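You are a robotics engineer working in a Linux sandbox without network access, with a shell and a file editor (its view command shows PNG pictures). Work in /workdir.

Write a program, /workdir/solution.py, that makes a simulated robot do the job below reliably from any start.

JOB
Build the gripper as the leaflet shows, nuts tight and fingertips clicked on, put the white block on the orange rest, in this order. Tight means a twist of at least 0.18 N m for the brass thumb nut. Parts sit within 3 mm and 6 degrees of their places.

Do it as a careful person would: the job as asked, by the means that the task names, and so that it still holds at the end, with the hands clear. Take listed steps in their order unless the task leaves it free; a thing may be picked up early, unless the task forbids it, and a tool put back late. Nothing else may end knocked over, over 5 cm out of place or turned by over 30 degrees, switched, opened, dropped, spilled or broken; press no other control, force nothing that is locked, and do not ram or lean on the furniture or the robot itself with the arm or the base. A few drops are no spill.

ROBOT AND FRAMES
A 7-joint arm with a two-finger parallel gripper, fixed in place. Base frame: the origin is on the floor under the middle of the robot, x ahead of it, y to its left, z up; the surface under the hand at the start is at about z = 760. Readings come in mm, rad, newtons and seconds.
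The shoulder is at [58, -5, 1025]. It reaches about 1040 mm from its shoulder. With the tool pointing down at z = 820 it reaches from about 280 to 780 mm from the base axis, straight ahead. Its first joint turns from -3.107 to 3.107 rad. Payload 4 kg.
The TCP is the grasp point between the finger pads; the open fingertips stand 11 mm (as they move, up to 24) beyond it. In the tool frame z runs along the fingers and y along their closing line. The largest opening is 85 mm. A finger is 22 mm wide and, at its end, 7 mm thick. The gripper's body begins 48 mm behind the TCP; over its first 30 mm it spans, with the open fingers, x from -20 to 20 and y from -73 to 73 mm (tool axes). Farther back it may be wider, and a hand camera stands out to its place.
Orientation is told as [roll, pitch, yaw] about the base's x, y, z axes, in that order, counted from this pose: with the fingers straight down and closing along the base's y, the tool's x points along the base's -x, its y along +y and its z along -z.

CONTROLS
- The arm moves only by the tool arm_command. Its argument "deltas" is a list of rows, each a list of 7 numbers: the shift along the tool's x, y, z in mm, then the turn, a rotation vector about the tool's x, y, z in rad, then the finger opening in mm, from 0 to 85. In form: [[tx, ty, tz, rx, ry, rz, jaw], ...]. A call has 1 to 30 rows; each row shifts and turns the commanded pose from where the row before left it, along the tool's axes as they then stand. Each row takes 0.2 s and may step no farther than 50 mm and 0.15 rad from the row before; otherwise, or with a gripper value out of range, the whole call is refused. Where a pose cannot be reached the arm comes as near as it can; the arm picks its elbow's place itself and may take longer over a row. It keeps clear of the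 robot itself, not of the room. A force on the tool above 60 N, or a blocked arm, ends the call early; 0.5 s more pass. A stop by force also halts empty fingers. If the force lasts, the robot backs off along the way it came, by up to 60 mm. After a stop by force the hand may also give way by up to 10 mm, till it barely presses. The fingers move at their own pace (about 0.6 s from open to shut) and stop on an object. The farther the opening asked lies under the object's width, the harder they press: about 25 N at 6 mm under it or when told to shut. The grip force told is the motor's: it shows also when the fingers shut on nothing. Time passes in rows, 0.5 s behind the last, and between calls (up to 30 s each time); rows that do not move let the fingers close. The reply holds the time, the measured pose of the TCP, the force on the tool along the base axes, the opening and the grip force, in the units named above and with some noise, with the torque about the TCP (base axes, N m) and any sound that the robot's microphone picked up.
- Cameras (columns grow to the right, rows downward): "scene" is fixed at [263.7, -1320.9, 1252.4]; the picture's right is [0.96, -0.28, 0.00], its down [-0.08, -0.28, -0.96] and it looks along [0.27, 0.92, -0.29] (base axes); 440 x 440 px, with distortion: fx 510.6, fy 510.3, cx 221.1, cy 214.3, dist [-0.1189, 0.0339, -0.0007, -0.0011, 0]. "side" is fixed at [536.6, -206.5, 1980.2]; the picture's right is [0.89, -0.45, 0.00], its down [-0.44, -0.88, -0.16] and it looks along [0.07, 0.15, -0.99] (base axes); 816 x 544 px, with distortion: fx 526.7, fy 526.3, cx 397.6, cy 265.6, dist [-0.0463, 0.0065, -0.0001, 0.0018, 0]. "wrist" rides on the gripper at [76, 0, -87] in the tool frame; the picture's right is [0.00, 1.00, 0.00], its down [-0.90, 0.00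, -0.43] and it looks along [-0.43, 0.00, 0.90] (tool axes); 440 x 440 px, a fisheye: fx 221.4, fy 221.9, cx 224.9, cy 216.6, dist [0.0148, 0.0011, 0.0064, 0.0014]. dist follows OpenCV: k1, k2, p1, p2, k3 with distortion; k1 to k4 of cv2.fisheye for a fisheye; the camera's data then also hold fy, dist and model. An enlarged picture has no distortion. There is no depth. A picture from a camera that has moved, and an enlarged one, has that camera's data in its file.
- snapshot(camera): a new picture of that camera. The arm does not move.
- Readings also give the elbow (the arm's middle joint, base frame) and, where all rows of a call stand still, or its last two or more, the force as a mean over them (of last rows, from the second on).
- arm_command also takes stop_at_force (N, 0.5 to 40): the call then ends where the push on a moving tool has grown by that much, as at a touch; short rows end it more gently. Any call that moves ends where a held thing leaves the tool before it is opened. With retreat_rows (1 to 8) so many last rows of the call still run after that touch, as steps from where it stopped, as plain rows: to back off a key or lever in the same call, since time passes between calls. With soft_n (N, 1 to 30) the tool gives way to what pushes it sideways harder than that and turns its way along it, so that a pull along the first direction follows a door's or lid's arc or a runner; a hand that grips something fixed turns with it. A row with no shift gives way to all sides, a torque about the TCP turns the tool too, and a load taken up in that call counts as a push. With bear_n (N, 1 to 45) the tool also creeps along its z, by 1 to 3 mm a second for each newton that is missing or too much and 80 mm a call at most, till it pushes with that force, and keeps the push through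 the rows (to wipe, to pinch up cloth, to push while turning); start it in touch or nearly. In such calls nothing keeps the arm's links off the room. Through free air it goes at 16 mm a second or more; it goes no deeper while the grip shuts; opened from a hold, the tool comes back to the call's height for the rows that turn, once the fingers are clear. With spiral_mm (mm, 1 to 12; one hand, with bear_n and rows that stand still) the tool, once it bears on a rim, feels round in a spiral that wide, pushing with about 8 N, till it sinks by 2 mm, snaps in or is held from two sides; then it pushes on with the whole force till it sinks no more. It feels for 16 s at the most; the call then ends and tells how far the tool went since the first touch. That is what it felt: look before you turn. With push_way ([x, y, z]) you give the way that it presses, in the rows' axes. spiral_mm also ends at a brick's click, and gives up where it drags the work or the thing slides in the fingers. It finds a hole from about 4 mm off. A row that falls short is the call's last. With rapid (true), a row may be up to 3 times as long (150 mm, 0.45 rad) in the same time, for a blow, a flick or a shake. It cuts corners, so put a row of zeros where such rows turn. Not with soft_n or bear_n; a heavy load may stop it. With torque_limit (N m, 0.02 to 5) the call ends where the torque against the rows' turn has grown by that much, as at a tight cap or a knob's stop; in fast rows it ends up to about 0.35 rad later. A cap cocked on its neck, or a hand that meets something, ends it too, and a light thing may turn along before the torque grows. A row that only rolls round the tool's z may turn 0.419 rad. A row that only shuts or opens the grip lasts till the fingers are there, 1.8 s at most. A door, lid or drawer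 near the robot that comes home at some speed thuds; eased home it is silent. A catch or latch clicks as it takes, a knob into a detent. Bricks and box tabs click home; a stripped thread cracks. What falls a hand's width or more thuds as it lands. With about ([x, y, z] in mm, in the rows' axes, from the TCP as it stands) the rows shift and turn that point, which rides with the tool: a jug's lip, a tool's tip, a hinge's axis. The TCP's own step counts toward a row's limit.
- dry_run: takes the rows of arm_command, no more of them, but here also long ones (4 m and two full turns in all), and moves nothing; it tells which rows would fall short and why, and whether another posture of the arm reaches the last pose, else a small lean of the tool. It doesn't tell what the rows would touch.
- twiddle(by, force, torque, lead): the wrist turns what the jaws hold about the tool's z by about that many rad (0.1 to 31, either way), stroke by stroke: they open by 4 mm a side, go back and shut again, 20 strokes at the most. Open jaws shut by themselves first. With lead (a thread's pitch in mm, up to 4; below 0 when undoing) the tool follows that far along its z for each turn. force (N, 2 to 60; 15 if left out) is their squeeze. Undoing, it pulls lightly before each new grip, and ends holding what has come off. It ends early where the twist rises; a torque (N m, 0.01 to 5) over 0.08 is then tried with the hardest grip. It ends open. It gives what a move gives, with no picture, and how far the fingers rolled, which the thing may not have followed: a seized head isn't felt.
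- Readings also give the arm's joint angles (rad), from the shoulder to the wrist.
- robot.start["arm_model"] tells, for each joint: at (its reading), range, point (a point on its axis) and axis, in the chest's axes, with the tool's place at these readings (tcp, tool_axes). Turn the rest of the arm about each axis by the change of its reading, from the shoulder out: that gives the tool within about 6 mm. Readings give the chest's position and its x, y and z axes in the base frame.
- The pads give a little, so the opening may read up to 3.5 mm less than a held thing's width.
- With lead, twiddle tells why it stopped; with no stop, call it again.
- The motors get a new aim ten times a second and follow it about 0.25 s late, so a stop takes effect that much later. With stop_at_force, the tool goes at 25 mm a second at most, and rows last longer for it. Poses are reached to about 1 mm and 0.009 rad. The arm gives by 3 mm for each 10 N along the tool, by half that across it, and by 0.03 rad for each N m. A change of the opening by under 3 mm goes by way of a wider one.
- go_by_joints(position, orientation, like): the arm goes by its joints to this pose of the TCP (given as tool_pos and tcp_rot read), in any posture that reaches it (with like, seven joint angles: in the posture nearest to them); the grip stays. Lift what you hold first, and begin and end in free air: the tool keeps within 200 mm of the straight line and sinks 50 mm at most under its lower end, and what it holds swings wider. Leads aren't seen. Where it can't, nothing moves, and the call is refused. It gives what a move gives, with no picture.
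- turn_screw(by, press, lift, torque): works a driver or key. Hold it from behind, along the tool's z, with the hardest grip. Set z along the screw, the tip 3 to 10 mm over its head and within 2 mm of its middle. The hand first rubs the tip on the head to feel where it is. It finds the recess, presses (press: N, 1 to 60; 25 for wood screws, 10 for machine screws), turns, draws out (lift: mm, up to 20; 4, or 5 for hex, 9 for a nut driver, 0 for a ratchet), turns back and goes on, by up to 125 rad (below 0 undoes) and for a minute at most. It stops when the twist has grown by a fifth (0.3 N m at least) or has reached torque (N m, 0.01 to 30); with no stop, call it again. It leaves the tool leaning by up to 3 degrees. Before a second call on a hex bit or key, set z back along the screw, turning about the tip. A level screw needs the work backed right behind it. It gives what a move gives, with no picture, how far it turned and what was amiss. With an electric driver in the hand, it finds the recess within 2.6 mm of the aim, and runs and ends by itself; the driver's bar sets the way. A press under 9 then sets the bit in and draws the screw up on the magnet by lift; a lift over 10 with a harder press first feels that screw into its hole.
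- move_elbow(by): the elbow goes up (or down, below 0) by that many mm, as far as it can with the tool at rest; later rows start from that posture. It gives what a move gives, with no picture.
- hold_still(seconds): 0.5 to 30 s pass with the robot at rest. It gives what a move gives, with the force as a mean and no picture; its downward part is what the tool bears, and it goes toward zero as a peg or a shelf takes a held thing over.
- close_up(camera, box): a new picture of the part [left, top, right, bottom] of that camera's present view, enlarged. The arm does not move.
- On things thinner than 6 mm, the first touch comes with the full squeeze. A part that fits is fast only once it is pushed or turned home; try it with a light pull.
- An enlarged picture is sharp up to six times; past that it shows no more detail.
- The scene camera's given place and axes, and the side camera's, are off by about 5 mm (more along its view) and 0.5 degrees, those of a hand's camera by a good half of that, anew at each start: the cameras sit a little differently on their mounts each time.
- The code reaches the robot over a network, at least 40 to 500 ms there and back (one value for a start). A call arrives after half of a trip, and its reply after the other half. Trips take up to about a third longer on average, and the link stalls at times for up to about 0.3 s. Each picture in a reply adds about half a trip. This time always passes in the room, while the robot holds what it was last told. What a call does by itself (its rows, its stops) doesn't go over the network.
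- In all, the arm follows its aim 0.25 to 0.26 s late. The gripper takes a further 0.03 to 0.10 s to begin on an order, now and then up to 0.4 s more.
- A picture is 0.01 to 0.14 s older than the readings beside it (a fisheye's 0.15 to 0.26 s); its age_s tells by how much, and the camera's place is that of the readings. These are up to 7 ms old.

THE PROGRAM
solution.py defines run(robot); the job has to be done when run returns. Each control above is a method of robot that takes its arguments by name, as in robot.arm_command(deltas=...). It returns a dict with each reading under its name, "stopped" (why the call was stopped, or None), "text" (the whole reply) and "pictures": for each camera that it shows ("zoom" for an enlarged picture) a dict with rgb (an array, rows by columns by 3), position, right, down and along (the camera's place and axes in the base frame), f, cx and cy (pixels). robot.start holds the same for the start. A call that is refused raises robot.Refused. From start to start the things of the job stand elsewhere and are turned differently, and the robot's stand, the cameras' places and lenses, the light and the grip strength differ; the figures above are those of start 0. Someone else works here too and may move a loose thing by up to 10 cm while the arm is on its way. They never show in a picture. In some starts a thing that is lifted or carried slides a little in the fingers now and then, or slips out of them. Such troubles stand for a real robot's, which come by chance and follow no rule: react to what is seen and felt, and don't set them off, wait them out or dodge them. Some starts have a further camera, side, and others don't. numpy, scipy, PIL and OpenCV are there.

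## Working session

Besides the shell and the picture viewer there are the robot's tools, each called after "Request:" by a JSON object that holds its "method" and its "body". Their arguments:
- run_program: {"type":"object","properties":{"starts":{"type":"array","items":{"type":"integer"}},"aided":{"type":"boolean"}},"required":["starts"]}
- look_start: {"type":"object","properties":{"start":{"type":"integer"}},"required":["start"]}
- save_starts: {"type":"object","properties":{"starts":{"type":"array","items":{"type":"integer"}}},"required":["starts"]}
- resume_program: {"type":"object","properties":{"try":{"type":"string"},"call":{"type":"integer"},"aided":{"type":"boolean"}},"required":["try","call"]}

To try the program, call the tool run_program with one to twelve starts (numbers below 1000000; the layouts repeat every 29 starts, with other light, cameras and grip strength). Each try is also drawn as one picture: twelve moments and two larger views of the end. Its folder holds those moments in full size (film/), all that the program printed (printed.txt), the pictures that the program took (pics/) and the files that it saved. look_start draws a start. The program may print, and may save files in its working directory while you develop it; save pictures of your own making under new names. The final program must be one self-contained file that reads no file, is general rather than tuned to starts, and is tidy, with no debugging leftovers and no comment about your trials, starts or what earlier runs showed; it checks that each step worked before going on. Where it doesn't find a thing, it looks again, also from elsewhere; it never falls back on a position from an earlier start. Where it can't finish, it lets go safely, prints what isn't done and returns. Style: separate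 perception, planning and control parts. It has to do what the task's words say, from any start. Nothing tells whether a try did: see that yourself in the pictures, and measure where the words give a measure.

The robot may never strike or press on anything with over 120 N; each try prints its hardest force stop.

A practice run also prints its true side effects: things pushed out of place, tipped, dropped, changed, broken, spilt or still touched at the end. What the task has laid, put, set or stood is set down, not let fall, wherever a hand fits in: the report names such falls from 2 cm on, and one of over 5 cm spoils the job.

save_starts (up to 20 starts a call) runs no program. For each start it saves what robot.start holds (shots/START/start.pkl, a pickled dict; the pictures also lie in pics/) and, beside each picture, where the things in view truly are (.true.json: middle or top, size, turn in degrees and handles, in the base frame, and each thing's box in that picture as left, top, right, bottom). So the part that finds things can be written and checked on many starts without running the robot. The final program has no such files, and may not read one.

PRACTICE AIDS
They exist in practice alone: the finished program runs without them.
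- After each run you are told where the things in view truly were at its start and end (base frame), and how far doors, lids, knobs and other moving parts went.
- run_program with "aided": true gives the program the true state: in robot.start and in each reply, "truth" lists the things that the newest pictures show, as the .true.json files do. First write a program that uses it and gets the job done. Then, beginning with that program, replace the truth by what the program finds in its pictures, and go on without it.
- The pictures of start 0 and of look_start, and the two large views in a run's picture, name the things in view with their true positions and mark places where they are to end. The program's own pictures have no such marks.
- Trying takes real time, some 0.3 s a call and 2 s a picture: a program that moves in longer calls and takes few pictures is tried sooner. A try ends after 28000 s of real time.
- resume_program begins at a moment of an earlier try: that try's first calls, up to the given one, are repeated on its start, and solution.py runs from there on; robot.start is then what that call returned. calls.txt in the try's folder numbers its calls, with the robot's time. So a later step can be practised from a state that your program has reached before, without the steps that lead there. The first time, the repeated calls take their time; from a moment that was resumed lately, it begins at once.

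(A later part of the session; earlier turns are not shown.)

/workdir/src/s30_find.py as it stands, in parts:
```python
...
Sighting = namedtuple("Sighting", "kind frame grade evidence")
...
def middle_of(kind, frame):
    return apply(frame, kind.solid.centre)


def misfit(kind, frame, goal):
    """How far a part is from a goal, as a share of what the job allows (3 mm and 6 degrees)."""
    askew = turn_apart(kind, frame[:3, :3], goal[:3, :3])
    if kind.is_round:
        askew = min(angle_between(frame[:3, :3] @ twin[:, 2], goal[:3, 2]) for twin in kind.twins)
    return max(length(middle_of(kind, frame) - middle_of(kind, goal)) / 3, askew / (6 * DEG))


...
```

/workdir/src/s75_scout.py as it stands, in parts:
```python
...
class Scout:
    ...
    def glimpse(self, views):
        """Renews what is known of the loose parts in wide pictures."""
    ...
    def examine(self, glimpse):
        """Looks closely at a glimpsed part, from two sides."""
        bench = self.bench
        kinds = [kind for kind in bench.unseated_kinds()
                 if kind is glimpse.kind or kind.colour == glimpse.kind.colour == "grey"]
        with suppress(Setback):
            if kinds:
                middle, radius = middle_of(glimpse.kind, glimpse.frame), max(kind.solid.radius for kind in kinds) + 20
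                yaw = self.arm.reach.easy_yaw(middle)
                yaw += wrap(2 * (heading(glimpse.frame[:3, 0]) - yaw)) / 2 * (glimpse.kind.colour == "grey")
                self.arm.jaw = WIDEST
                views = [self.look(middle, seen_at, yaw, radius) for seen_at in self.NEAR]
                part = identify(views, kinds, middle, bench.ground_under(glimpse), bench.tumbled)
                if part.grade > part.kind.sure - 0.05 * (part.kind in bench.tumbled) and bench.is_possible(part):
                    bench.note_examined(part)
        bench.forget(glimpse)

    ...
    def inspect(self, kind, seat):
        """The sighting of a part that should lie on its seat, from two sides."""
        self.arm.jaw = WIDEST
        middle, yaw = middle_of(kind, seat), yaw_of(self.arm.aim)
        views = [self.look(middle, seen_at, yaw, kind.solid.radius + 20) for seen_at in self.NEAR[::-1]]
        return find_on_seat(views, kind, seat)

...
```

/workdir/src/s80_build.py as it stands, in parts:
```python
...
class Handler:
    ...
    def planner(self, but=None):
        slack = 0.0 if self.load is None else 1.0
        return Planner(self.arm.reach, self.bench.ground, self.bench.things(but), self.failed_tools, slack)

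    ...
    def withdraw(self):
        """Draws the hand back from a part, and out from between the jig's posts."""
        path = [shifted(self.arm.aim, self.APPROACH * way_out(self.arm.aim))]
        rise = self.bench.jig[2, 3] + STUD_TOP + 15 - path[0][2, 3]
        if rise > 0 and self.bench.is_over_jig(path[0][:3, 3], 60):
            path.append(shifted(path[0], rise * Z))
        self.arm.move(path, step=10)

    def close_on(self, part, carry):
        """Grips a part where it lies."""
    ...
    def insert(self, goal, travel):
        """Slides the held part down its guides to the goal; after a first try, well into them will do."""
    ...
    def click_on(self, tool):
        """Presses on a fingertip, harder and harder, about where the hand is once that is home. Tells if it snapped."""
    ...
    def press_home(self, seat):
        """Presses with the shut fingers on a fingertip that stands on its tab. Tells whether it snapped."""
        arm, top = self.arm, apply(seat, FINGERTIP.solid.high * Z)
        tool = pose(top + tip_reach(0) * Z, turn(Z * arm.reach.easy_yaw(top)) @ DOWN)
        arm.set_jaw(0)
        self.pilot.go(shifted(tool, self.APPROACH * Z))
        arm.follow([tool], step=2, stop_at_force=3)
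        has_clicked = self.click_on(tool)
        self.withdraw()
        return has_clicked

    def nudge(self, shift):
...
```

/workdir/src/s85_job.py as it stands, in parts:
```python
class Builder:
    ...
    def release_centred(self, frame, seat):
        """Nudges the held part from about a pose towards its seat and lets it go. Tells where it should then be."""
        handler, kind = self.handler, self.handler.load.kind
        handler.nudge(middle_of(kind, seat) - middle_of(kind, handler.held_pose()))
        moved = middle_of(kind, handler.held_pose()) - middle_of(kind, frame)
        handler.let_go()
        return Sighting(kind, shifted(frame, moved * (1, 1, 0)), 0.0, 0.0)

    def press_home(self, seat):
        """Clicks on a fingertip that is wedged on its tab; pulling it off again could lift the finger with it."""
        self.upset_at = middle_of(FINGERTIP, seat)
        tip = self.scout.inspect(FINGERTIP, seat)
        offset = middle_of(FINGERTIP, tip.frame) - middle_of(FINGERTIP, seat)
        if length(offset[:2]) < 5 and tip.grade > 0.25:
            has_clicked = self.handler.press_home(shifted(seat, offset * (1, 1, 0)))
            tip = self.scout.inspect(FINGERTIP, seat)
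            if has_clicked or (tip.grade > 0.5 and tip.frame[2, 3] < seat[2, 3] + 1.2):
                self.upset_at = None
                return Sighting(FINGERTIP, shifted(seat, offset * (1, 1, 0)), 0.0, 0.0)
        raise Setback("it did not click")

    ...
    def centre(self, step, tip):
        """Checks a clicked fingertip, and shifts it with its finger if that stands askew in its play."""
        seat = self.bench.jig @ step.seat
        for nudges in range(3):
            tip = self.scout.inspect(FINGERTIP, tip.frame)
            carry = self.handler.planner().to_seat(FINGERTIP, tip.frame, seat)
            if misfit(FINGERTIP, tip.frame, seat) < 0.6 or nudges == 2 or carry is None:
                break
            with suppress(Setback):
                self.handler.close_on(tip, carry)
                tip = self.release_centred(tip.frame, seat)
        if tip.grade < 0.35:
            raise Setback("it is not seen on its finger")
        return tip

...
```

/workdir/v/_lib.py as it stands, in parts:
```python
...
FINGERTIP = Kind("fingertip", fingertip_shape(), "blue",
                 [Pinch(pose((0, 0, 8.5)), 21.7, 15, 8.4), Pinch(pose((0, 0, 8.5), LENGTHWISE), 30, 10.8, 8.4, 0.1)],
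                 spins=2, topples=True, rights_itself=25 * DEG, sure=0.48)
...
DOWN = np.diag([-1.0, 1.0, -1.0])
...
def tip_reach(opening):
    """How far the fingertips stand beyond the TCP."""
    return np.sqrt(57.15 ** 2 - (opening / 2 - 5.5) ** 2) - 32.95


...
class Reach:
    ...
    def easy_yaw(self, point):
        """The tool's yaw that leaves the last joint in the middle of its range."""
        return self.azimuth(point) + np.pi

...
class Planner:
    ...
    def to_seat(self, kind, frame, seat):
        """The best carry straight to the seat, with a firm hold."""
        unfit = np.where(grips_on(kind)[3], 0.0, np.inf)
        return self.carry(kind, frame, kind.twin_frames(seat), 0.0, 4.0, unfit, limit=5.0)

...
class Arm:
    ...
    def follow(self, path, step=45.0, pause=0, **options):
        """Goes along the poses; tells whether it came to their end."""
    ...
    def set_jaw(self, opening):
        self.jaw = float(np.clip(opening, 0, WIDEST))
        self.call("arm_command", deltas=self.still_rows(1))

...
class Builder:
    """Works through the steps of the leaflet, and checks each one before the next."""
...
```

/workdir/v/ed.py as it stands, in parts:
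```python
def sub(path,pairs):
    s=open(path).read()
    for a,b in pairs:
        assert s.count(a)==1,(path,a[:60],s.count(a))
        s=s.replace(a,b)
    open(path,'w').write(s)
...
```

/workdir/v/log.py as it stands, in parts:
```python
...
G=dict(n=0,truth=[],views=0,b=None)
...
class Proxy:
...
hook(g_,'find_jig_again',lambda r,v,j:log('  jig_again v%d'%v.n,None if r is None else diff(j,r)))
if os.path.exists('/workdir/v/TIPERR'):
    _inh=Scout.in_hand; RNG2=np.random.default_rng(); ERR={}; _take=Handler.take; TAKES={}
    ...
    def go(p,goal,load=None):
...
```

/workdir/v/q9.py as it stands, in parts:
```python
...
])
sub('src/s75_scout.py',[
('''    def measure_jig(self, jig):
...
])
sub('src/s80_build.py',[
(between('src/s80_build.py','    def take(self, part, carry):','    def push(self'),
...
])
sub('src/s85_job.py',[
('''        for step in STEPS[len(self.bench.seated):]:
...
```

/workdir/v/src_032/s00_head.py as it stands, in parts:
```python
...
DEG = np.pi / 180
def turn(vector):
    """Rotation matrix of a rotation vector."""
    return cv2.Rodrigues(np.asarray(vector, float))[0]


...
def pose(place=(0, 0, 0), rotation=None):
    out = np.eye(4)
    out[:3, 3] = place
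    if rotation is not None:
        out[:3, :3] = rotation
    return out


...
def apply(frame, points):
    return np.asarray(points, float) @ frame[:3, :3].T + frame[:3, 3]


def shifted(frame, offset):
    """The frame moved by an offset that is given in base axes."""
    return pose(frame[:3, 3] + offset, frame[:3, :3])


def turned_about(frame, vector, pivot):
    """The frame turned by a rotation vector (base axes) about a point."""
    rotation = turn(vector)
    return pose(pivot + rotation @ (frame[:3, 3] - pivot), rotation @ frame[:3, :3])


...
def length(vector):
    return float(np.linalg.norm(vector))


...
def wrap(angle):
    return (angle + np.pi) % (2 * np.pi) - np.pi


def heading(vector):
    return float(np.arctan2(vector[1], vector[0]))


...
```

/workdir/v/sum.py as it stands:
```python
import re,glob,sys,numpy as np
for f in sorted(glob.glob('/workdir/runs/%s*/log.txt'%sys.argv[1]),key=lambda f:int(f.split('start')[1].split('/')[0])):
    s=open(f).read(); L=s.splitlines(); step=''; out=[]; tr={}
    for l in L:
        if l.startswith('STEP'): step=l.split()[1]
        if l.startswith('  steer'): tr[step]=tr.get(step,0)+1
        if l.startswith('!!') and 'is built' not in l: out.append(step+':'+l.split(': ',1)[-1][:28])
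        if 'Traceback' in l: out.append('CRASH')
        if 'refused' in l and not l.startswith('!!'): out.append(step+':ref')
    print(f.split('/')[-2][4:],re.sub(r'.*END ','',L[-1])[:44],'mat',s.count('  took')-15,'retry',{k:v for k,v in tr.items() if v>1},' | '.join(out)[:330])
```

```bash
cd /workdir; python v/sum.py 033; for s in 30 31 32; do echo == $s; awk '/^STEP 12/,/^STEP 14/' runs/033_start$s/log.txt | grep -v "^   #\|  hand\|  id \|to_seat\|confirm" | cut -c1-150; done
```

```text
start30 call 843 clock 1703 real 2213 cpu 220 mat 5 retry {} 5:a move ended early (stopped  | 7:a move ended early (stopped  | 12:a move ended early (stopped  | 13:a move ended early (stopped 
start31 call 642 clock 1210 real 1699 cpu 137 mat 2 retry {} :ref | :ref | 11:it is no longer where it was
start32 call 685 clock 1179 real 1694 cpu 143 mat 1 retry {} 
start48 call 849 clock 1476 real 2287 cpu 162 mat 4 retry {'13': 8} 0:ref | 1:it is no longer where it was | 7:a move ended early (stopped  | 13:it does not go onto its plac
start49 call 667 clock 1289 real 1728 cpu 137 mat 2 retry {} 4:ref
start50 call 761 clock 1336 real 1884 cpu 171 mat 2 retry {} 2:it slipped out of the finger | 2:a move ended early (stopped 
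== 30
STEP 12 fingertip call 641 clock 1347 real 1670 cpu 188
  inspect v155 g0.76 d[ 1.1 -0.4 -0. ] r[-0.  -0.   0.1] err[-0.7 -1.2 -0.2] tilt0
  took w21.8 g43
!! Setback in fitting the fingertip: a move ended early (stopped in row 8: the held thing left the tool; the commanded pose is now the measured one).
  jig_again v160 None
  inspect v162 g0.68 d[ 0.9 -0.8  0. ] r[-0.  -0.   0.2] err[-1.  -1.  -0.2] tilt0
  took w22.2 g43
  steer [ 0.2 -0.   0.3]
  slide [ 0.2 -0.   0.5] F [ 0.5  0.  -0.4]
  clicked True [-0.1  0.6  0.2] F [ 1.2  0.4  0.9]
  nudge [ 0.7  0.3 -0.2] F [-0.4  0.4 -0.3]
  inspect v169 g0.69 d[ 0.9 -0.1  0. ] r[-0.   0.  -0.6] err[-0.2 -1.7 -0.1] tilt0
  misfit 0.53
STEP 13 fingertip call 708 clock 1467 real 1831 cpu 199
  inspect v171 g0.69 d[ 1.7  0.9  0. ] r[-0.   0.  -0.2] err[-0.7 -1.6 -0.2] tilt0
  misfit 0.66
  took w22.9 g43
!! Setback in fitting the fingertip: a move ended early (stopped in row 13: the held thing left the tool; the commanded pose is now the measured one).
  jig_again v176 None
  inspect v178 g0.67 d[ 1.5  0.7  0. ] r[ 0.  -0.   0.1] err[-0.8 -1.4 -0.2] tilt0
  misfit 0.55
  took w22.6 g43
  steer [ 0.2  0.1  0.8]
  slide [ 0.6  1.5 -1.8] F [ 0.3  0.3  7.4]
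  misfit 0.57
  clicked True [ 0.8  1.4  1.9] F [ 0.3  1.7  2.7]
  nudge [-1.6  0.  -1.9] F [ 1.5  2.1 -0.1]
  inspect v185 g0.63 d[ 1.6 -0.2  0. ] r[ 0.  -0.   0.3] err[ 0.2 -1.1 -0.1] tilt2
  misfit 0.71
  nudge [ 0.7  2.1  0. ] F [-0.6 -0.3  1.2]
  inspect v188 g0.66 d[-0.5 -0.1  0. ] r[-0.   0.  -0.6] err[-0.6 -1.4 -0.1] tilt1
STEP 14 white block call 800 clock 1624 real 2090 cpu 214
== 31
STEP 12 fingertip call 518 clock 1002 real 1332 cpu 120
  inspect v118 g0.75 d[-0.6 -0.2  0. ] r[ 0.   0.  -0.3] err[ 0.2  0.2 -0.3] tilt0
  took w22.2 g21
  TIPERR 13
  steer [-0.1 -0.2 -0.2]
  slide [ 0.2 -0.9  0.9] F [-1.3 -2.   0.3]
  TIPERR 13
  clicked True [-0.   0.  -1.7] F [ 0.4 -0.8  1.1]
  nudge [ 0.2 -0.8  1.7] F [ 0.1 -0.9 -0.4]
  inspect v125 g0.67 d[-0.7  0.3  0. ] r[ 0. -0. -0.] err[ 0.   0.6 -0.2] tilt0
STEP 13 fingertip call 559 clock 1068 real 1436 cpu 126
  inspect v127 g0.74 d[-0.8 -0.9 -0. ] r[ 0.   0.  -0.1] err[ 0.3  1.  -0.3] tilt0
  took w21.9 g21
  TIPERR 10
  steer [-0.  -0.3  0.4]
  slide [ 0.2 -0.   0.4] F [ 0.5  0.4 -0.5]
  TIPERR 10
  clicked True [-0.3 -0.8 -2.4] F [-0.8 -0.6 -0.3]
  nudge [ 1.  -0.3  2.4] F [ 0.2 -0.4 -1.2]
  inspect v134 g0.69 d[-0.2  0.3 -0. ] r[-0.  -0.   0.1] err[ 0.5 -0.1 -0.2] tilt0
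STEP 14 white block call 601 clock 1136 real 1566 cpu 132
== 32
STEP 12 fingertip call 512 clock 915 real 1263 cpu 117
  inspect v119 g0.74 d[-0.3 -0.7 -0. ] r[ 0.   0.  -0.2] err[-0.9  0.7 -0.2] tilt0
  took w22.0 g38
  TIPERR 8
  steer [ 0.2 -0.1  0.2]
  slide [ 0.3  0.3 -0.4] F [ 0.6 -1.1  3. ]
  TIPERR 8
  clicked True [-0.2  0.6  0.4] F [-0.2 -0.9  3.5]
  nudge [ 1.  -1.  -0.4] F [ 0.1 -0.3  0.9]
  inspect v124 g0.70 d[-0.8 -0.6  1.3] r[ 1.5 -5.4  0. ] err[-0.9  0.3  0.1] tilt7
  misfit 0.94
  nudge [ 1.5 -0.9 -1.3] F [ 0.2 -0.2 -0.7]
  inspect v127 g0.69 d[ 0.  -0.1 -0. ] r[-0.  -0.  -0.4] err[-0.8  0.4  0.1] tilt7
  misfit 0.95
  nudge [ 0.1 -0.4 -1.3] F [ 0.4  0.1  0.5]
  inspect v130 g0.70 d[-0.3 -0.5  0. ] r[ 0.   0.   0.5] err[-0.5 -0.2  0.1] tilt7
  misfit 0.94
STEP 13 fingertip call 576 clock 1006 real 1411 cpu 126
  inspect v132 g0.68 d[-0.6 -0.6  0. ] r[ 0.   0.  -0.2] err[-1.   0.1 -0.2] tilt0
  took w30.0 g37
  TIPERR -7
  steer [ 0.2 -0.4  0.2]
  slide [ 0.2 -0.3 -0. ] F [ 0.1 -0.1 -0.4]
  TIPERR -7
  clicked True [ 0.7  0.4  1.3] F [-0.4  0.9  0.1]
  nudge [-0.3 -0.9 -1.3] F [ 1.1  0.3 -0.2]
  inspect v139 g0.66 d[-0.6  0.4  1.2] r[ 6.1 -0.3  0.2] err[-0.6  0.2  1.1] tilt4
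  misfit 1.01
  nudge [-0.7 -0.1 -1.2] F [ 1.   0.1  0.1]
  inspect v142 g0.57 d[-0.1 -0.5  0.1] r[-0.  -0.1 -0.5] err[-0.8  0.2  1.1] tilt4
  misfit 1.02
  nudge [ 0.1 -0.4 -1.2] F [-1.   0.9  1.1]
  inspect v145 g0.63 d[ 0.1  0.  -0. ] r[ 0.   0.   0.3] err[ 0.   0.2  1.1] tilt3
  misfit 1.01
STEP 14 white block call 645 clock 1114 real 1578 cpu 138
```

```bash
cd /workdir; for s in 48 49 50; do echo == $s; awk '/^STEP 12/,/^END/' runs/033_start$s/log.txt | grep -v "^   #\|  hand\|  id \|to_seat\|confirm" | cut -c1-150; done; grep -n "FINGERTIP\b\|SNAP_TRAVEL" src/s15_shapes.py; grep -n "def fingertip_shape" -A16 src/s15_shapes.py
```

```text
== 48
STEP 12 fingertip call 544 clock 1034 real 1366 cpu 129
  inspect v125 g0.72 d[-0.6  0.9  0. ] r[ 0.   0.  -0.3] err[ 0.3  0.  -0.5] tilt0
  took w22.0 g37
  TIPERR -8
  steer [-0.2  0.3  0.3]
  slide [ 0.2 -0.3  0.7] F [-0.1 -0.6 -0.3]
  TIPERR -8
  clicked True [-0.4 -0.8  1.4] F [ 0.1 -1.   0.6]
  nudge [-0.4  0.1 -1.4] F [-0.5 -0.3  1.3]
  inspect v132 g0.68 d[-0.8  1.   0.3] r[-0.7 -5.6 -0. ] err[ 1.2  0.  -1.1] tilt6
  misfit 0.94
  nudge [-1.9 -1.3 -0.3] F [ 1.3  0.8  0.8]
  inspect v135 g0.73 d[ 0.6  0.6  0.8] r[-0.5 -0.8  0.4] err[ 0.3  0.6 -0.3] tilt6
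  misfit 1.08
  nudge [-0.5  1.1 -1.1] F [ 0.   0.2 -0.3]
  inspect v138 g0.69 d[ 0.2  0.7 -0. ] r[ 0.  -0.   0.2] err[ 0.7  0.4 -0.3] tilt6
  misfit 1.08
STEP 13 fingertip call 613 clock 1142 real 1544 cpu 139
  inspect v140 g0.71 d[-0.5  0.6  0. ] r[ 0.   0.  -0.2] err[ 0.7  0.2 -0.5] tilt0
  took w22.3 g37
  TIPERR -9
  steer [ 0.2 -0.1  0. ]
  slide [ 0.4 -0.7  4.3] F [ 0.1  0.2  6.7]
  TIPERR -9
  misfit 0.91
  lift_off ok [ 0.5 -0.3 -0.6]
  TIPERR -9
  steer [-0.1 -0.  -0.3]
  slide [ 0.4 -0.4  4.2] F [-0.5 -0.6  6.8]
  TIPERR -9
  misfit 0.83
  lift_off ok [-0.2 -0.4  0.1]
  TIPERR -9
  steer [ 0.1 -0.4 -0.2]
  slide [ 1.5 -1.   4. ] F [-0.2 -1.   7. ]
  TIPERR -9
  misfit 0.96
  lift_off ok [ 1.  -0.1  0.7]
  TIPERR -9
  steer [ 0.1  0.2 -0.3]
  slide [ 1.2  0.2  4.3] F [-1.  -0.4  6.8]
  TIPERR -9
  misfit 0.95
  lift_off ok [ 0.2  0.1 -0.1]
  TIPERR -9
  steer [-0.  -0.2  0.1]
  slide [-0.2 -0.6  4.1] F [-0.3 -0.9  6.5]
  TIPERR -9
  misfit 0.78
  lift_off ok [ 0.3 -0.6  0.2]
  TIPERR -9
  steer [ 0.2  0.2 -0.1]
  slide [ 0.3 -1.6  3.9] F [ 0.3 -0.8  6.2]
  TIPERR -9
  misfit 0.90
  lift_off ok [-0.9 -0.2 -0.6]
  TIPERR -9
  steer [ 0.3  0.1  0.2]
  slide [ 0.6 -1.5  4.1] F [-0.6 -1.1  6.4]
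  TIPERR -9
  misfit 0.97
  lift_off ok [-0.2  0.3 -0.4]
!! Setback in fitting the fingertip: it does not go onto its place.
  TIPERR -9
  jig_again v160 None
  inspect v161 g0.73 d[-1.2 -1.6 -0. ] r[ 0.   0.  -1.8] err[ 0.6  0.  -0.5] tilt0
  misfit 0.67
  took w21.8 g37
  steer [ 0.2  0.4 -0.2]
  slide [ 0.3 -0.2  0.6] F [ 0.   0.   5.1]
  clicked True [ 0.5 -0.1 -0.2] F [-0.4  0.2  0. ]
  nudge [ 2.4 -1.   0.2] F [-1.8  0.5  2.6]
  inspect v168 g0.64 d[ 0.1  0.5 -0. ] r[-0.  -0.   0.2] err[ 0.6  0.1 -0.4] tilt0
STEP 14 white block call 806 clock 1403 real 2161 cpu 156
  took w21.7 g8
  steer [ 0.6  0.5 -0.5]
  slide [ 0.3  0.  -0.2] F [-0.3 -0.4  3.5]
  nudge [-0.4  0.2 -0.1] F [ 0.1 -0.8  4.3]
  inspect v173 g0.88 d[ 0.2  1.1  0. ] r[ 0.   0.  -0.8] err[ 0.3 -0.1  0.1] tiltNone
  jig_again v175 None
  inspect v176 g0.71 d[-0.1  1.3  1.5] r[-0.6 -3.9  0.3] err[ 1.   0.4  0. ] tilt4
  misfit 0.65
  inspect v178 g0.65 d[-0.3  0.  -0. ] r[ 0.   0.  -1.7] err[ 0.8  0.3 -0.4] tilt0
!! The gripper is built and the block is on its rest.
END call 849 clock 1476 real 2287 cpu 162
== 49
STEP 12 fingertip call 529 clock 1046 real 1336 cpu 117
  inspect v123 g0.73 d[ 0.   0.5 -0. ] r[-0. -0.  0.] err[-0.2  0.1 -0.5] tilt0
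  took w22.2 g21
  TIPERR -12
  steer [-0.   0.1 -0.2]
  slide [ 0.1 -0.7  0.4] F [-0.6 -2.7  4.5]
  TIPERR -12
  clicked False [ 0.9 -0.6  0.8] F [-0.1 -0.3  1.4]
  inspect v128 g0.70 d[ 0.  0.  1.] r[ 1.5  5.7 -0.2] err[-0.1  0.3 -0.5] tilt7
  clicked True [ 0.2 -0.   0.9] F [ 0.8 -0.1  0.5]
  press_home True
  inspect v130 g0.69 d[ 0.9 -0.   0. ] r[ 0.  -0.   0.1] err[-0.2  0.4 -0.4] tilt0
  inspect v132 g0.76 d[ 0.7 -0.1  0.3] r[ 2.8  0.9  0.2] err[-0.2  0.6 -0.1] tilt0
STEP 13 fingertip call 587 clock 1153 real 1497 cpu 124
  inspect v134 g0.68 d[-0.1  0.3  0. ] r[ 0.  -0.  -0.1] err[-0.8  0.9 -0.5] tilt0
  took w22.1 g20
  TIPERR -10
  steer [ 0.2  0.3 -0.2]
  slide [ 0.4 -0.4  0.5] F [ 1.2 -2.9 -0.2]
  TIPERR -10
  clicked True [ 0.4  0.3 -0.3] F [ 0.5 -0.6  0.8]
  nudge [-0.6 -0.4  0.3] F [ 1.1  0.  -0.5]
  inspect v141 g0.63 d[-0.3 -0.5 -0. ] r[ 0.   0.  -0.5] err[-0.2 -0.1 -0.4] tilt3
STEP 14 white block call 628 clock 1218 real 1611 cpu 131
  took w22.1 g7
  steer [-0.1 -0.  -0.3]
  slide [ 0.5 -0.6 -0.9] F [ 0.6 -0.3  3.3]
  nudge [-0.3  0.5  0.2] F [-0.7  0.5  4.2]
  inspect v146 g0.78 d[-0.3  0.2  0. ] r[ 0.   0.  -0.5] err[ 0.1  0.2  0.1] tiltNone
  jig_again v148 None
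  inspect v149 g0.68 d[ 0.9  0.4  0. ] r[ 0.  -0.   0.2] err[-0.3  0.5 -0.4] tilt0
  inspect v151 g0.52 d[-0.5 -0.9 -0. ] r[ 0.   0.  -0.8] err[-0.5  0.  -0.4] tilt3
!! The gripper is built and the block is on its rest.
END call 667 clock 1289 real 1728 cpu 137
== 50
STEP 12 fingertip call 583 clock 1065 real 1426 cpu 143
  inspect v132 g0.73 d[-1.4 -0.3 -0. ] r[-0.  -0.   0.1] err[-0.2  1.1 -0.4] tilt0
  took w22.0 g25
  TIPERR -9
  steer [-0.3  0.  -0.4]
  slide [-0.2 -0.9  0.6] F [ 0.  -3.2 -0.6]
  TIPERR -9
  clicked False [ 0.1 -0.7  2. ] F [-0.6 -2.2 -0.7]
  inspect v139 g0.71 d[ 0.6  0.5  1.7] r[ 0.2  6.3 -0.4] err[ 0.2  0.4  0.4] tilt7
  clicked True [ 0.1  0.2  1.2] F [ 0.  -0.6  0.1]
  press_home True
  inspect v141 g0.60 d[ 0.1  0.6  0. ] r[ 0.   0.  -0.1] err[ 0.3  0.9 -1.3] tilt2
  inspect v143 g0.60 d[-0.5  0.1  0. ] r[ 0.   0.  -0.1] err[ 0.2  0.9 -1.3] tilt2
STEP 13 fingertip call 646 clock 1165 real 1586 cpu 156
  inspect v145 g0.75 d[-0.9 -1.1  0. ] r[-0.  -0.   0.1] err[-0.4  0.7 -0.4] tilt0
  took w21.9 g25
  TIPERR -8
  steer [-0.6  0.   0.4]
  slide [-0.2 -0.6 -0.4] F [-0.3 -1.4  6. ]
  TIPERR -8
  clicked True [ 0.2 -0.6  1.2] F [ 0.1 -2.5  0.2]
  nudge [ 0.7 -0.2 -1.2] F [ 0.5 -2.6  0.1]
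  inspect v152 g0.68 d[-0.7  0.4  0.6] r[-1.3  3.7 -0.7] err[ 0.5  0.7 -0.7] tilt4
  misfit 0.66
  nudge [ 0.9 -0.8 -0.6] F [-0.9  0.   2.2]
  inspect v155 g0.69 d[-0.1  0.2 -0. ] r[-0.  -0.   0.2] err[-0.5  1.  -0.7] tilt4
  misfit 0.65
  nudge [ 1.4  0.8 -0.7] F [-0.4  0.   0.2]
  inspect v158 g0.70 d[ 0.1 -0.2 -0. ] r[-0.  -0.   0.2] err[ 0.4  0.1 -0.7] tilt4
  misfit 0.65
STEP 14 white block call 719 clock 1268 real 1746 cpu 164
  took w20.9 g8
  steer [-0.3  0.4  0.2]
  slide [-1.5  1.6 -0.4] F [-0.1 -0.7  3.3]
  misfit 0.62
  nudge [ 1.3 -1.3  0.3] F [ 0.6  0.1  2.2]
  inspect v163 g0.84 d[-0.6 -0.4  0. ] r[-0.  -0.   0.4] err[ 0.5  0.3  0.2] tiltNone
  jig_again v165 None
  inspect v166 g0.68 d[-1.5  0.6  1.5] r[ 0.6  1.5 -0.1] err[ 0.5  1.1  0.1] tilt2
  misfit 0.71
  inspect v168 g0.61 d[-0.5  0.6  0.9] r[-1.4  3.5  0.1] err[ 0.5  0.2 -0.5] tilt4
  misfit 0.63
!! The gripper is built and the block is on its rest.
END call 761 clock 1336 real 1884 cpu 171
7:TIP_OUTLINE, GROOVE_Z, SNAP_TRAVEL = rectangle(-15, 15, -10.85, 10.85), 11.1, 5.0
178:FINGERTIP = Kind("fingertip", fingertip_shape(), "blue",
182:HELD_FINGERTIP = Kind("fingertip", fingertip_shape(with_groove=True), "blue", FINGERTIP.pinches)
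197:         *(Step(FINGERTIP, flat_pose(TAB[0], side * TAB[1], DECK_Z), 9) for side in (1, -1)),
94:def fingertip_shape(with_groove=False):
95-    tip = Solid(spacing=1.0).prism(TIP_OUTLINE, 0.1, 16.9, bottom=1)
96-    return (tip.rim(TIP_OUTLINE, GROOVE_Z, 0) if with_groove else tip).done()
97-
98-
99-def block_shape():
100-    return Solid(spacing=2.5).prism(rectangle(-59, 59, -12.4, 12.4), 0, 16).done()
101-
102-
103-def slab_shape(length_x, length_y, height):
104-    """A board or box that lies on the table."""
105-    outline = rectangle(-length_x / 2, length_x / 2, -length_y / 2, length_y / 2)
106-    return Solid(spacing=5.0, voxel=2.0).prism(outline, 0, height, bottom=0, walls=0).done()
107-
108-
109-# Two opposite faces by which a part can be held. The frame lies midway between them, with y along
110-# the closing line; the faces reach half_x and half_z from there.
```

```bash
cd /workdir; for r in runs/03[012]*; do awk '/^STEP 12/,/^STEP 14/' $r/log.txt | grep -A3 "clicked" | grep inspect | sed 's/.*tilt//' ; done | sort -n | uniq -c; for r in runs/03[012]*; do awk '/^STEP 12/,/^STEP 14/' $r/log.txt | grep -A3 "clicked" | grep inspect | grep -v "r\[ *-\?0\.  *-\?0\. " | sed "s|^|$r|"; done; grep -n "def misfit" -A12 src/*.py | cut -d- -f3-; grep -n "def heading\|def yaw_of\|def wrap\|def lean_of\|def angle_between" -A3 src/s00_head.py
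```

```text
      1   inspect v120 g0.71 d[-0.3 -0.6 -0. ] r[-0.   0.  -0.1] 
      1   inspect v126 g0.70 d[-0.3  0.  -0. ] r[-0.  -0.   0.3] 
      1   inspect v129 g0.64 d[ 1.5  0.4  0. ] r[-0.  -0.   0.1] 
      1   inspect v130 g0.67 d[-0.   0.5  0. ] r[ 0.   0.  -0.3] 
      1   inspect v131 g0.70 d[ 0.1 -0.6  0. ] r[-0. -0.  0.] 
      1   inspect v134 g0.67 d[ 0.1 -0.9 -0. ] r[-0.  -0.   0.1] 
      1   inspect v135 g0.69 d[ 0.   0.4 -0. ] r[ 0.  -0.  -0.3] 
      1   inspect v136 g0.66 d[ 0.7 -0.3  0. ] r[ 0.   0.  -0.1] 
      1   inspect v136 g0.66 d[ 2.1 -1.7 -0. ] r[ 0.   0.  -0.6] 
      1   inspect v138 g0.69 d[ 1.2  0.   0. ] r[-0.   0.  -0.1] 
      1   inspect v139 g0.69 d[-0.1  0.8  0. ] r[ 0.   0.  -0.4] 
      1   inspect v143 g0.63 d[-0.  -0.3 -0. ] r[-0.  -0.   0.1] 
      1   inspect v143 g0.70 d[-1.  -0.2  1.7] r[-1.4 -0.4  0.5] 
      1   inspect v144 g0.68 d[ 1.  -0.4 -0. ] r[-0.  -0.   0.1] 
      1   inspect v145 g0.63 d[ 1.3 -0.5 -0. ] r[ 0.   0.  -0.7] 
      1   inspect v145 g0.68 d[ 0.7  1.   0. ] r[-0.   0.   0.1] 
      1   inspect v146 g0.71 d[-0.1  0.6  0. ] r[ 0.   0.  -0.4] 
      1   inspect v152 g0.46 d[ 0.5  2.3  0. ] r[-0.  -0.   0.5] 
      1   inspect v152 g0.69 d[-0.4 -0.4 -0. ] r[ 0.   0.  -0.1] 
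      1   inspect v154 g0.65 d[ 0.5 -0.2  0. ] r[ 0.   0.  -0.1] 
      1   inspect v154 g0.74 d[-0.2  1.3  0. ] r[ 0.  -0.   0.3] 
      1   inspect v155 g0.64 d[ 0.   0.5  0. ] r[ 0.   0.  -0.1] 
      1   inspect v155 g0.69 d[ 0.6  0.6  1.4] r[-0.4 -0.1  0.1] 
      1   inspect v155 g0.71 d[-0.1  0.7  0. ] r[ 0.   0.  -0.2] 
      1   inspect v158 g0.72 d[-0.4  0.9  0. ] r[ 0.   0.  -0.1] 
      1   inspect v161 g0.70 d[ 0.6  0.4  0. ] r[-0. -0.  0.] 
      1   inspect v163 g0.60 d[ 0.2  0.4 -0. ] r[-0.  -0.   0.1] 
      1   inspect v163 g0.68 d[ 0.5  0.3  0. ] r[-0. -0. -0.] 
      1   inspect v164 g0.64 d[-0.9  0.4  0. ] r[-0.  0. -0.] 
      1   inspect v164 g0.69 d[-0.3  0.7  0. ] r[-0.  -0.   0.6] 
      1   inspect v166 g0.64 d[ 1.4  0.8  0. ] r[-0.  -0.   0.7] 
      1   inspect v166 g0.68 d[ 1.4 -1.   0. ] r[-0.  -0.   0.1] 
      1   inspect v166 g0.71 d[-0.   0.5  1.5] r[-0.  -0.3  0.3] 
      1   inspect v168 g0.62 d[ 0.3 -0.1 -0. ] r[ 0.  0. -0.] 
      1   inspect v170 g0.67 d[ 0.  -0.5  0.9] r[-0.  -0.3  0. ] 
      1   inspect v170 g0.69 d[ 0.6  0.2  0. ] r[-0.  -0.   0.1] 
      1   inspect v175 g0.64 d[ 0.5  1.4  0. ] r[-0.  -0.   0.8] 
      1   inspect v175 g0.64 d[ 1.3  0.6  0. ] r[ 0.   0.  -0.1] 
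      1   inspect v175 g0.70 d[ 0.4 -0.3  0. ] r[ 0.   0.  -0.1] 
      1   inspect v179 g0.70 d[ 0.7 -0.2  0. ] r[ 0.   0.  -0.2] 
      1   inspect v184 g0.68 d[-0.4 -0.3 -0. ] r[ 0.   0.  -0.8] 
      1   inspect v187 g0.68 d[ 0.  -0.1 -1.1] r[-1.6  0.8  0.4] 
      1   inspect v193 g0.70 d[-0.8  0.2  0. ] r[ 0.   0.  -0.3] 
      1   inspect v194 g0.67 d[ 1.9 -0.8  0.5] r[-0.7  3.  -1.2] 
      1   inspect v222 g0.70 d[ 0.4  1.2  0. ] r[ 0.   0.  -0.1] 
      1   inspect v226 g0.67 d[-0.  -0.3  0. ] r[ 0.   0.  -0.3] 
      1   inspect v231 g0.66 d[-0.3  0.1 -0. ] r[ 0.   0.  -0.2] 
      1   inspect v237 g0.71 d[-0.4 -0.1  0. ] r[ 0.   0.  -0.2] 
     14 0
      1 1
      1 2
runs/030_start33  inspect v164 g0.68 d[ 0.1  1.3  0.9] r[-0.6  0.6  0.1] err[ 0.6 -0.7  0.5] tilt0
runs/030_start39  inspect v142 g0.71 d[-0.9  0.9  0.9] r[ 0.3  0.1 -0.2] err[-0.8  0.1  0.5] tilt0
runs/030_start39  inspect v151 g0.68 d[ 0.6  2.1  1.3] r[-1.3  0.   0.3] err[-0.9  0.2 -0.1] tilt0
runs/030_start42  inspect v206 g0.68 d[-0.1  0.1  0.9] r[ 0.1  0.3 -0.5] err[ 0.1  0.   0.6] tilt0
runs/030_start44  inspect v245 g0.72 d[ 0.4  0.5  0.7] r[-1.  -0.4  0.2] err[-0.5 -0.5 -0.5] tilt0
runs/031_start102  inspect v166 g0.71 d[-0.   0.5  1.5] r[-0.  -0.3  0.3] 
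runs/031_start109  inspect v143 g0.70 d[-1.  -0.2  1.7] r[-1.4 -0.4  0.5] 
runs/032_start112  inspect v187 g0.68 d[ 0.  -0.1 -1.1] r[-1.6  0.8  0.4] 
runs/032_start115  inspect v155 g0.69 d[ 0.6  0.6  1.4] r[-0.4 -0.1  0.1] 
runs/032_start115  inspect v170 g0.67 d[ 0.  -0.5  0.9] r[-0.  -0.3  0. ] 
runs/032_start117  inspect v194 g0.67 d[ 1.9 -0.8  0.5] r[-0.7  3.  -1.2] 
src/s30_find.py:202:def misfit(kind, frame, goal):
    """How far a part is from a goal, as a share of what the job allows (3 mm and 6 degrees)."""
    askew = turn_apart(kind, frame[:3, :3], goal[:3, :3])
    if kind.is_round:
        askew = min(angle_between(frame[:3, :3] @ twin[:, 2], goal[:3, 2]) for twin in kind.twins)
    return max(length(middle_of(kind, frame) - middle_of(kind, goal)) / 3, askew / (6 * DEG))


def colour_grade(view, kind, frame):
    """How well (0 to 1) a part's outline is filled with its colour, and holds that colour in."""
    points = apply(frame, kind.solid.skin)
    pixels, size = view.project(points), view.pixel_size(middle_of(kind, frame))
    shown = view.shows(pixels[::3]) & ~view.blocked(points[::3])
91:def wrap(angle):
92-    return (angle + np.pi) % (2 * np.pi) - np.pi
93-
94-
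95:def heading(vector):
96-    return float(np.arctan2(vector[1], vector[0]))
97-
98-
99:def angle_between(a, b):
100-    return float(np.arccos(np.clip(unit(a) @ unit(b), -1, 1)))
101-
102-
```

```bash
cd /workdir; python - <<'EOF'
import sys
sys.path.insert(0,'/workdir/v')
from ed import *
sub('src/s80_build.py',[('''        """Presses with the shut fingers on a fingertip that stands on its tab. Tells whether it snapped."""
        arm, top = self.arm, apply(seat, FINGERTIP.solid.high * Z)
        tool = pose(top + tip_reach(0) * Z, turn(Z * arm.reach.easy_yaw(top)) @ DOWN)
        arm.set_jaw(0)
        self.pilot.go(shifted(tool, self.APPROACH * Z))
        arm.follow([tool], step=2, stop_at_force=3)
        has_clicked = self.click_on(tool)
        self.withdraw()
        return has_clicked
''','''        """Presses a fingertip down on its tab with the shut fingers. Tells whether it has snapped, now or before."""
        arm, top = self.arm, apply(seat, FINGERTIP.solid.high * Z)
        tool = pose(top + tip_reach(0) * Z, turn(Z * aligned(arm.reach.easy_yaw(top), seat[:3, 0])) @ DOWN)
        arm.set_jaw(0)
        self.pilot.go(shifted(tool, self.APPROACH * Z))
        had_clicked, arm.heard = "snap" in arm.heard, ""
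        arm.follow([tool], step=2, stop_at_force=3)
        has_clicked = self.click_on(tool)
        self.withdraw()
        return had_clicked or has_clicked
''')])
sub('src/s00_head.py',[('''def angle_between(a, b):''','''def aligned(yaw, axis):
    """The heading along an axis, one way or the other, that is nearest to a given one."""
    return yaw + wrap(2 * (heading(axis) - yaw)) / 2


def angle_between(a, b):''')])
sub('src/s75_scout.py',[('''                yaw += wrap(2 * (heading(glimpse.frame[:3, 0]) - yaw)) / 2 * (glimpse.kind.colour == "grey")
''','''                if glimpse.kind.colour == "grey":
                    yaw = aligned(yaw, glimpse.frame[:3, 0])
''')])
sub('src/s85_job.py',[('''        """Checks a clicked fingertip, and shifts it with its finger if that stands askew in its play."""
        seat = self.bench.jig @ step.seat
        for nudges in range(3):
            tip = self.scout.inspect(FINGERTIP, tip.frame)
            carry = self.handler.planner().to_seat(FINGERTIP, tip.frame, seat)
            if misfit(FINGERTIP, tip.frame, seat) < 0.6 or nudges == 2 or carry is None:
                break
            with suppress(Setback):
                self.handler.close_on(tip, carry)
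                tip = self.release_centred(tip.frame, seat)
        if tip.grade < 0.35:
''','''        """Checks a clicked fingertip: presses it level if it is cocked, and shifts it in its finger's play."""
        handler, seat = self.handler, self.bench.jig @ step.seat
        tip = self.scout.inspect(FINGERTIP, tip.frame)
        for fixes in range(3):
            level = level_under(tip, seat)
            carry = handler.planner().to_seat(FINGERTIP, level, seat)
            with suppress(Setback):
                if angle_between(tip.frame[:3, 2], Z) > 3 * DEG and fixes < 2:
                    handler.press_home(level)
                elif misfit(FINGERTIP, tip.frame, seat) > 0.6 and carry:
                    handler.close_on(tip._replace(frame=level), carry)
                    level = self.release_centred(level, seat).frame
                else:
                    break
            tip = self.scout.inspect(FINGERTIP, level)
        if tip.grade < 0.35:
'''),
('''        offset = middle_of(FINGERTIP, tip.frame) - middle_of(FINGERTIP, seat)
        if length(offset[:2]) < 5 and tip.grade > 0.25:
            has_clicked = self.handler.press_home(shifted(seat, offset * (1, 1, 0)))
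            tip = self.scout.inspect(FINGERTIP, seat)
            if has_clicked or (tip.grade > 0.5 and tip.frame[2, 3] < seat[2, 3] + 1.2):
                self.upset_at = None
                return Sighting(FINGERTIP, shifted(seat, offset * (1, 1, 0)), 0.0, 0.0)
''','''        level = level_under(tip, seat)
        if length((level - seat)[:3, 3]) < 5 and tip.grade > 0.25:
            has_clicked = self.handler.press_home(level)
            tip = self.scout.inspect(FINGERTIP, seat)
            if has_clicked or (tip.grade > 0.5 and tip.frame[2, 3] < seat[2, 3] + 1.2):
                self.upset_at = None
                return Sighting(FINGERTIP, level, 0.0, 0.0)
''')])
sub('src/s30_find.py',[('''def colour_grade(view, kind, frame):''','''def level_under(part, seat):
    """Where a part that was seen near a seat would be if it were pressed down level."""
    offset = (middle_of(part.kind, part.frame) - middle_of(part.kind, seat)) * (1, 1, 0)
    spin = wrap(heading(part.frame[:3, 0]) - heading(seat[:3, 0]))
    return shifted(turned_about(seat, spin * Z, middle_of(part.kind, seat)), offset)


def colour_grade(view, kind, frame):''')])
EOF
grep -n "def turned_about" -A5 src/s00_head.py; grep -n "wrap(2 \*" src/*.py; ./mk v/log.py; grep -n "^STEP 12" runs/033_start{32,48,50}/log.txt; ls runs/033_start32 | head -30
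```

```text
62:def turned_about(frame, vector, pivot):
63-    """The frame turned by a rotation vector (base axes) about a point."""
64-    rotation = turn(vector)
65-    return pose(pivot + rotation @ (frame[:3, 3] - pivot), rotation @ frame[:3, :3])
66-
67-
src/s00_head.py:101:    return yaw + wrap(2 * (heading(axis) - yaw)) / 2
2914 solution.py
runs/033_start32/log.txt:153:STEP 12 fingertip call 512 clock 915 real 1263 cpu 117
runs/033_start48/log.txt:166:STEP 12 fingertip call 544 clock 1034 real 1366 cpu 129
runs/033_start50/log.txt:168:STEP 12 fingertip call 583 clock 1065 real 1426 cpu 143
aim.txt
calls.txt
film
film.png
log.txt
pics
printed.txt
solution.py
state0.pkl
state1.pkl
state10.pkl
state11.pkl
state12.pkl
state13.pkl
state14.pkl
state2.pkl
state3.pkl
state4.pkl
state5.pkl
state6.pkl
state7.pkl
state8.pkl
state9.pkl
vw
```

```bash
cd /workdir; cat > v/ctr.py <<'EOF'
_restore=restore
def restore(b,S):
    _restore(b,S); G['tip']=b.bench.seated.pop()
_place=Builder.place
def place(b,step):
    t=G.pop('tip',None)
    return t._replace(frame=level_under(t,b.bench.jig@step.seat)) if t else _place(b,step)
Builder.place=place
EOF
./mk v/log.py v/ctr.py; echo "033_start32 13" > v/resume.txt; grep -n "^STEP 13" runs/033_start32/log.txt; sed -n '574,579p' runs/033_start32/calls.txt | cut -c1-150
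```

```text
2922 solution.py
180:STEP 13 fingertip call 576 clock 1006 real 1411 cpu 126
574 1005.3 s go_by_joints
575 1006.3 s arm_command
576 1006.3 s close_up
577 1009.9 s go_by_joints
578 1010.9 s arm_command
579 1010.9 s close_up
```

Request:
{"method": "resume_program", "body": {"try": "033_start32", "call": 576, "aided": true}}

```text
start 32: the program ran to its end; ended at 1189 s after 120 calls; force stops 0; side effects: none; picture: runs/034_start32/film.png
truly, at the start (base frame, mm): gripper jig middle [425.0, 147.0, 802.0], turned -88.0 degrees; gripper servo middle [343.0, 630.0, 783.0], turned 65.0 degrees; gear arm middle [451.0, 397.0, 780.0], turned -51.0 degrees; finger link middle [485.0, 611.0, 770.0], turned 158.0 degrees; gripper finger middle [473.0, -202.0, 778.0], turned 101.0 degrees; nylon spacer middle [500.0, -318.0, 770.0], turned -30.0 degrees; gear arm middle [294.0, 332.0, 780.0], turned 92.0 degrees; finger link middle [402.0, 327.0, 780.0], turned -167.0 degrees; gripper finger middle [364.0, -55.0, 778.0], turned -177.0 degrees; nylon spacer middle [355.0, -343.0, 770.0], turned 20.0 degrees; gear cover middle [318.0, -205.0, 774.0], turned -66.0 degrees; fingertip middle [396.0, -341.0, 769.0], turned 143.0 degrees; brass thumb nut middle [290.0, 603.0, 769.0], turned -31.0 degrees; fingertip middle [306.0, 139.0, 769.0], turned 119.0 degrees; brass thumb nut middle [291.0, 515.0, 777.0], turned 72.0 degrees; white block middle [653.0, 282.0, 883.0]
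truly, at the end (base frame, mm): gripper jig middle [425.0, 147.0, 802.0], turned -88.0 degrees; gripper servo middle [440.0, 230.0, 797.0], turned -88.0 degrees; gear arm middle [453.0, 203.0, 822.0], turned -47.0 degrees; finger link middle [451.0, 168.0, 823.0], turned -47.0 degrees; gripper finger middle [467.0, 131.0, 829.0], turned -89.0 degrees; nylon spacer middle [383.0, 266.0, 810.0], turned 151.0 degrees; gear arm middle [393.0, 202.0, 823.0], turned -129.0 degrees; finger link middle [398.0, 166.0, 823.0], turned -128.0 degrees; gripper finger middle [385.0, 128.0, 829.0], turned -87.0 degrees; nylon spacer middle [458.0, 269.0, 810.0], turned 93.0 degrees; gear cover middle [421.0, 229.0, 824.0], turned -88.0 degrees; fingertip middle [455.0, 92.0, 838.0], turned -88.0 degrees; brass thumb nut middle [457.0, 269.0, 842.0], turned -126.0 degrees; fingertip middle [399.0, 90.0, 837.0], turned 92.0 degrees; brass thumb nut middle [383.0, 266.0, 842.0], turned -134.0 degrees; white block middle [428.0, 65.0, 836.0]
The gripper is built and the block is on its rest.
```

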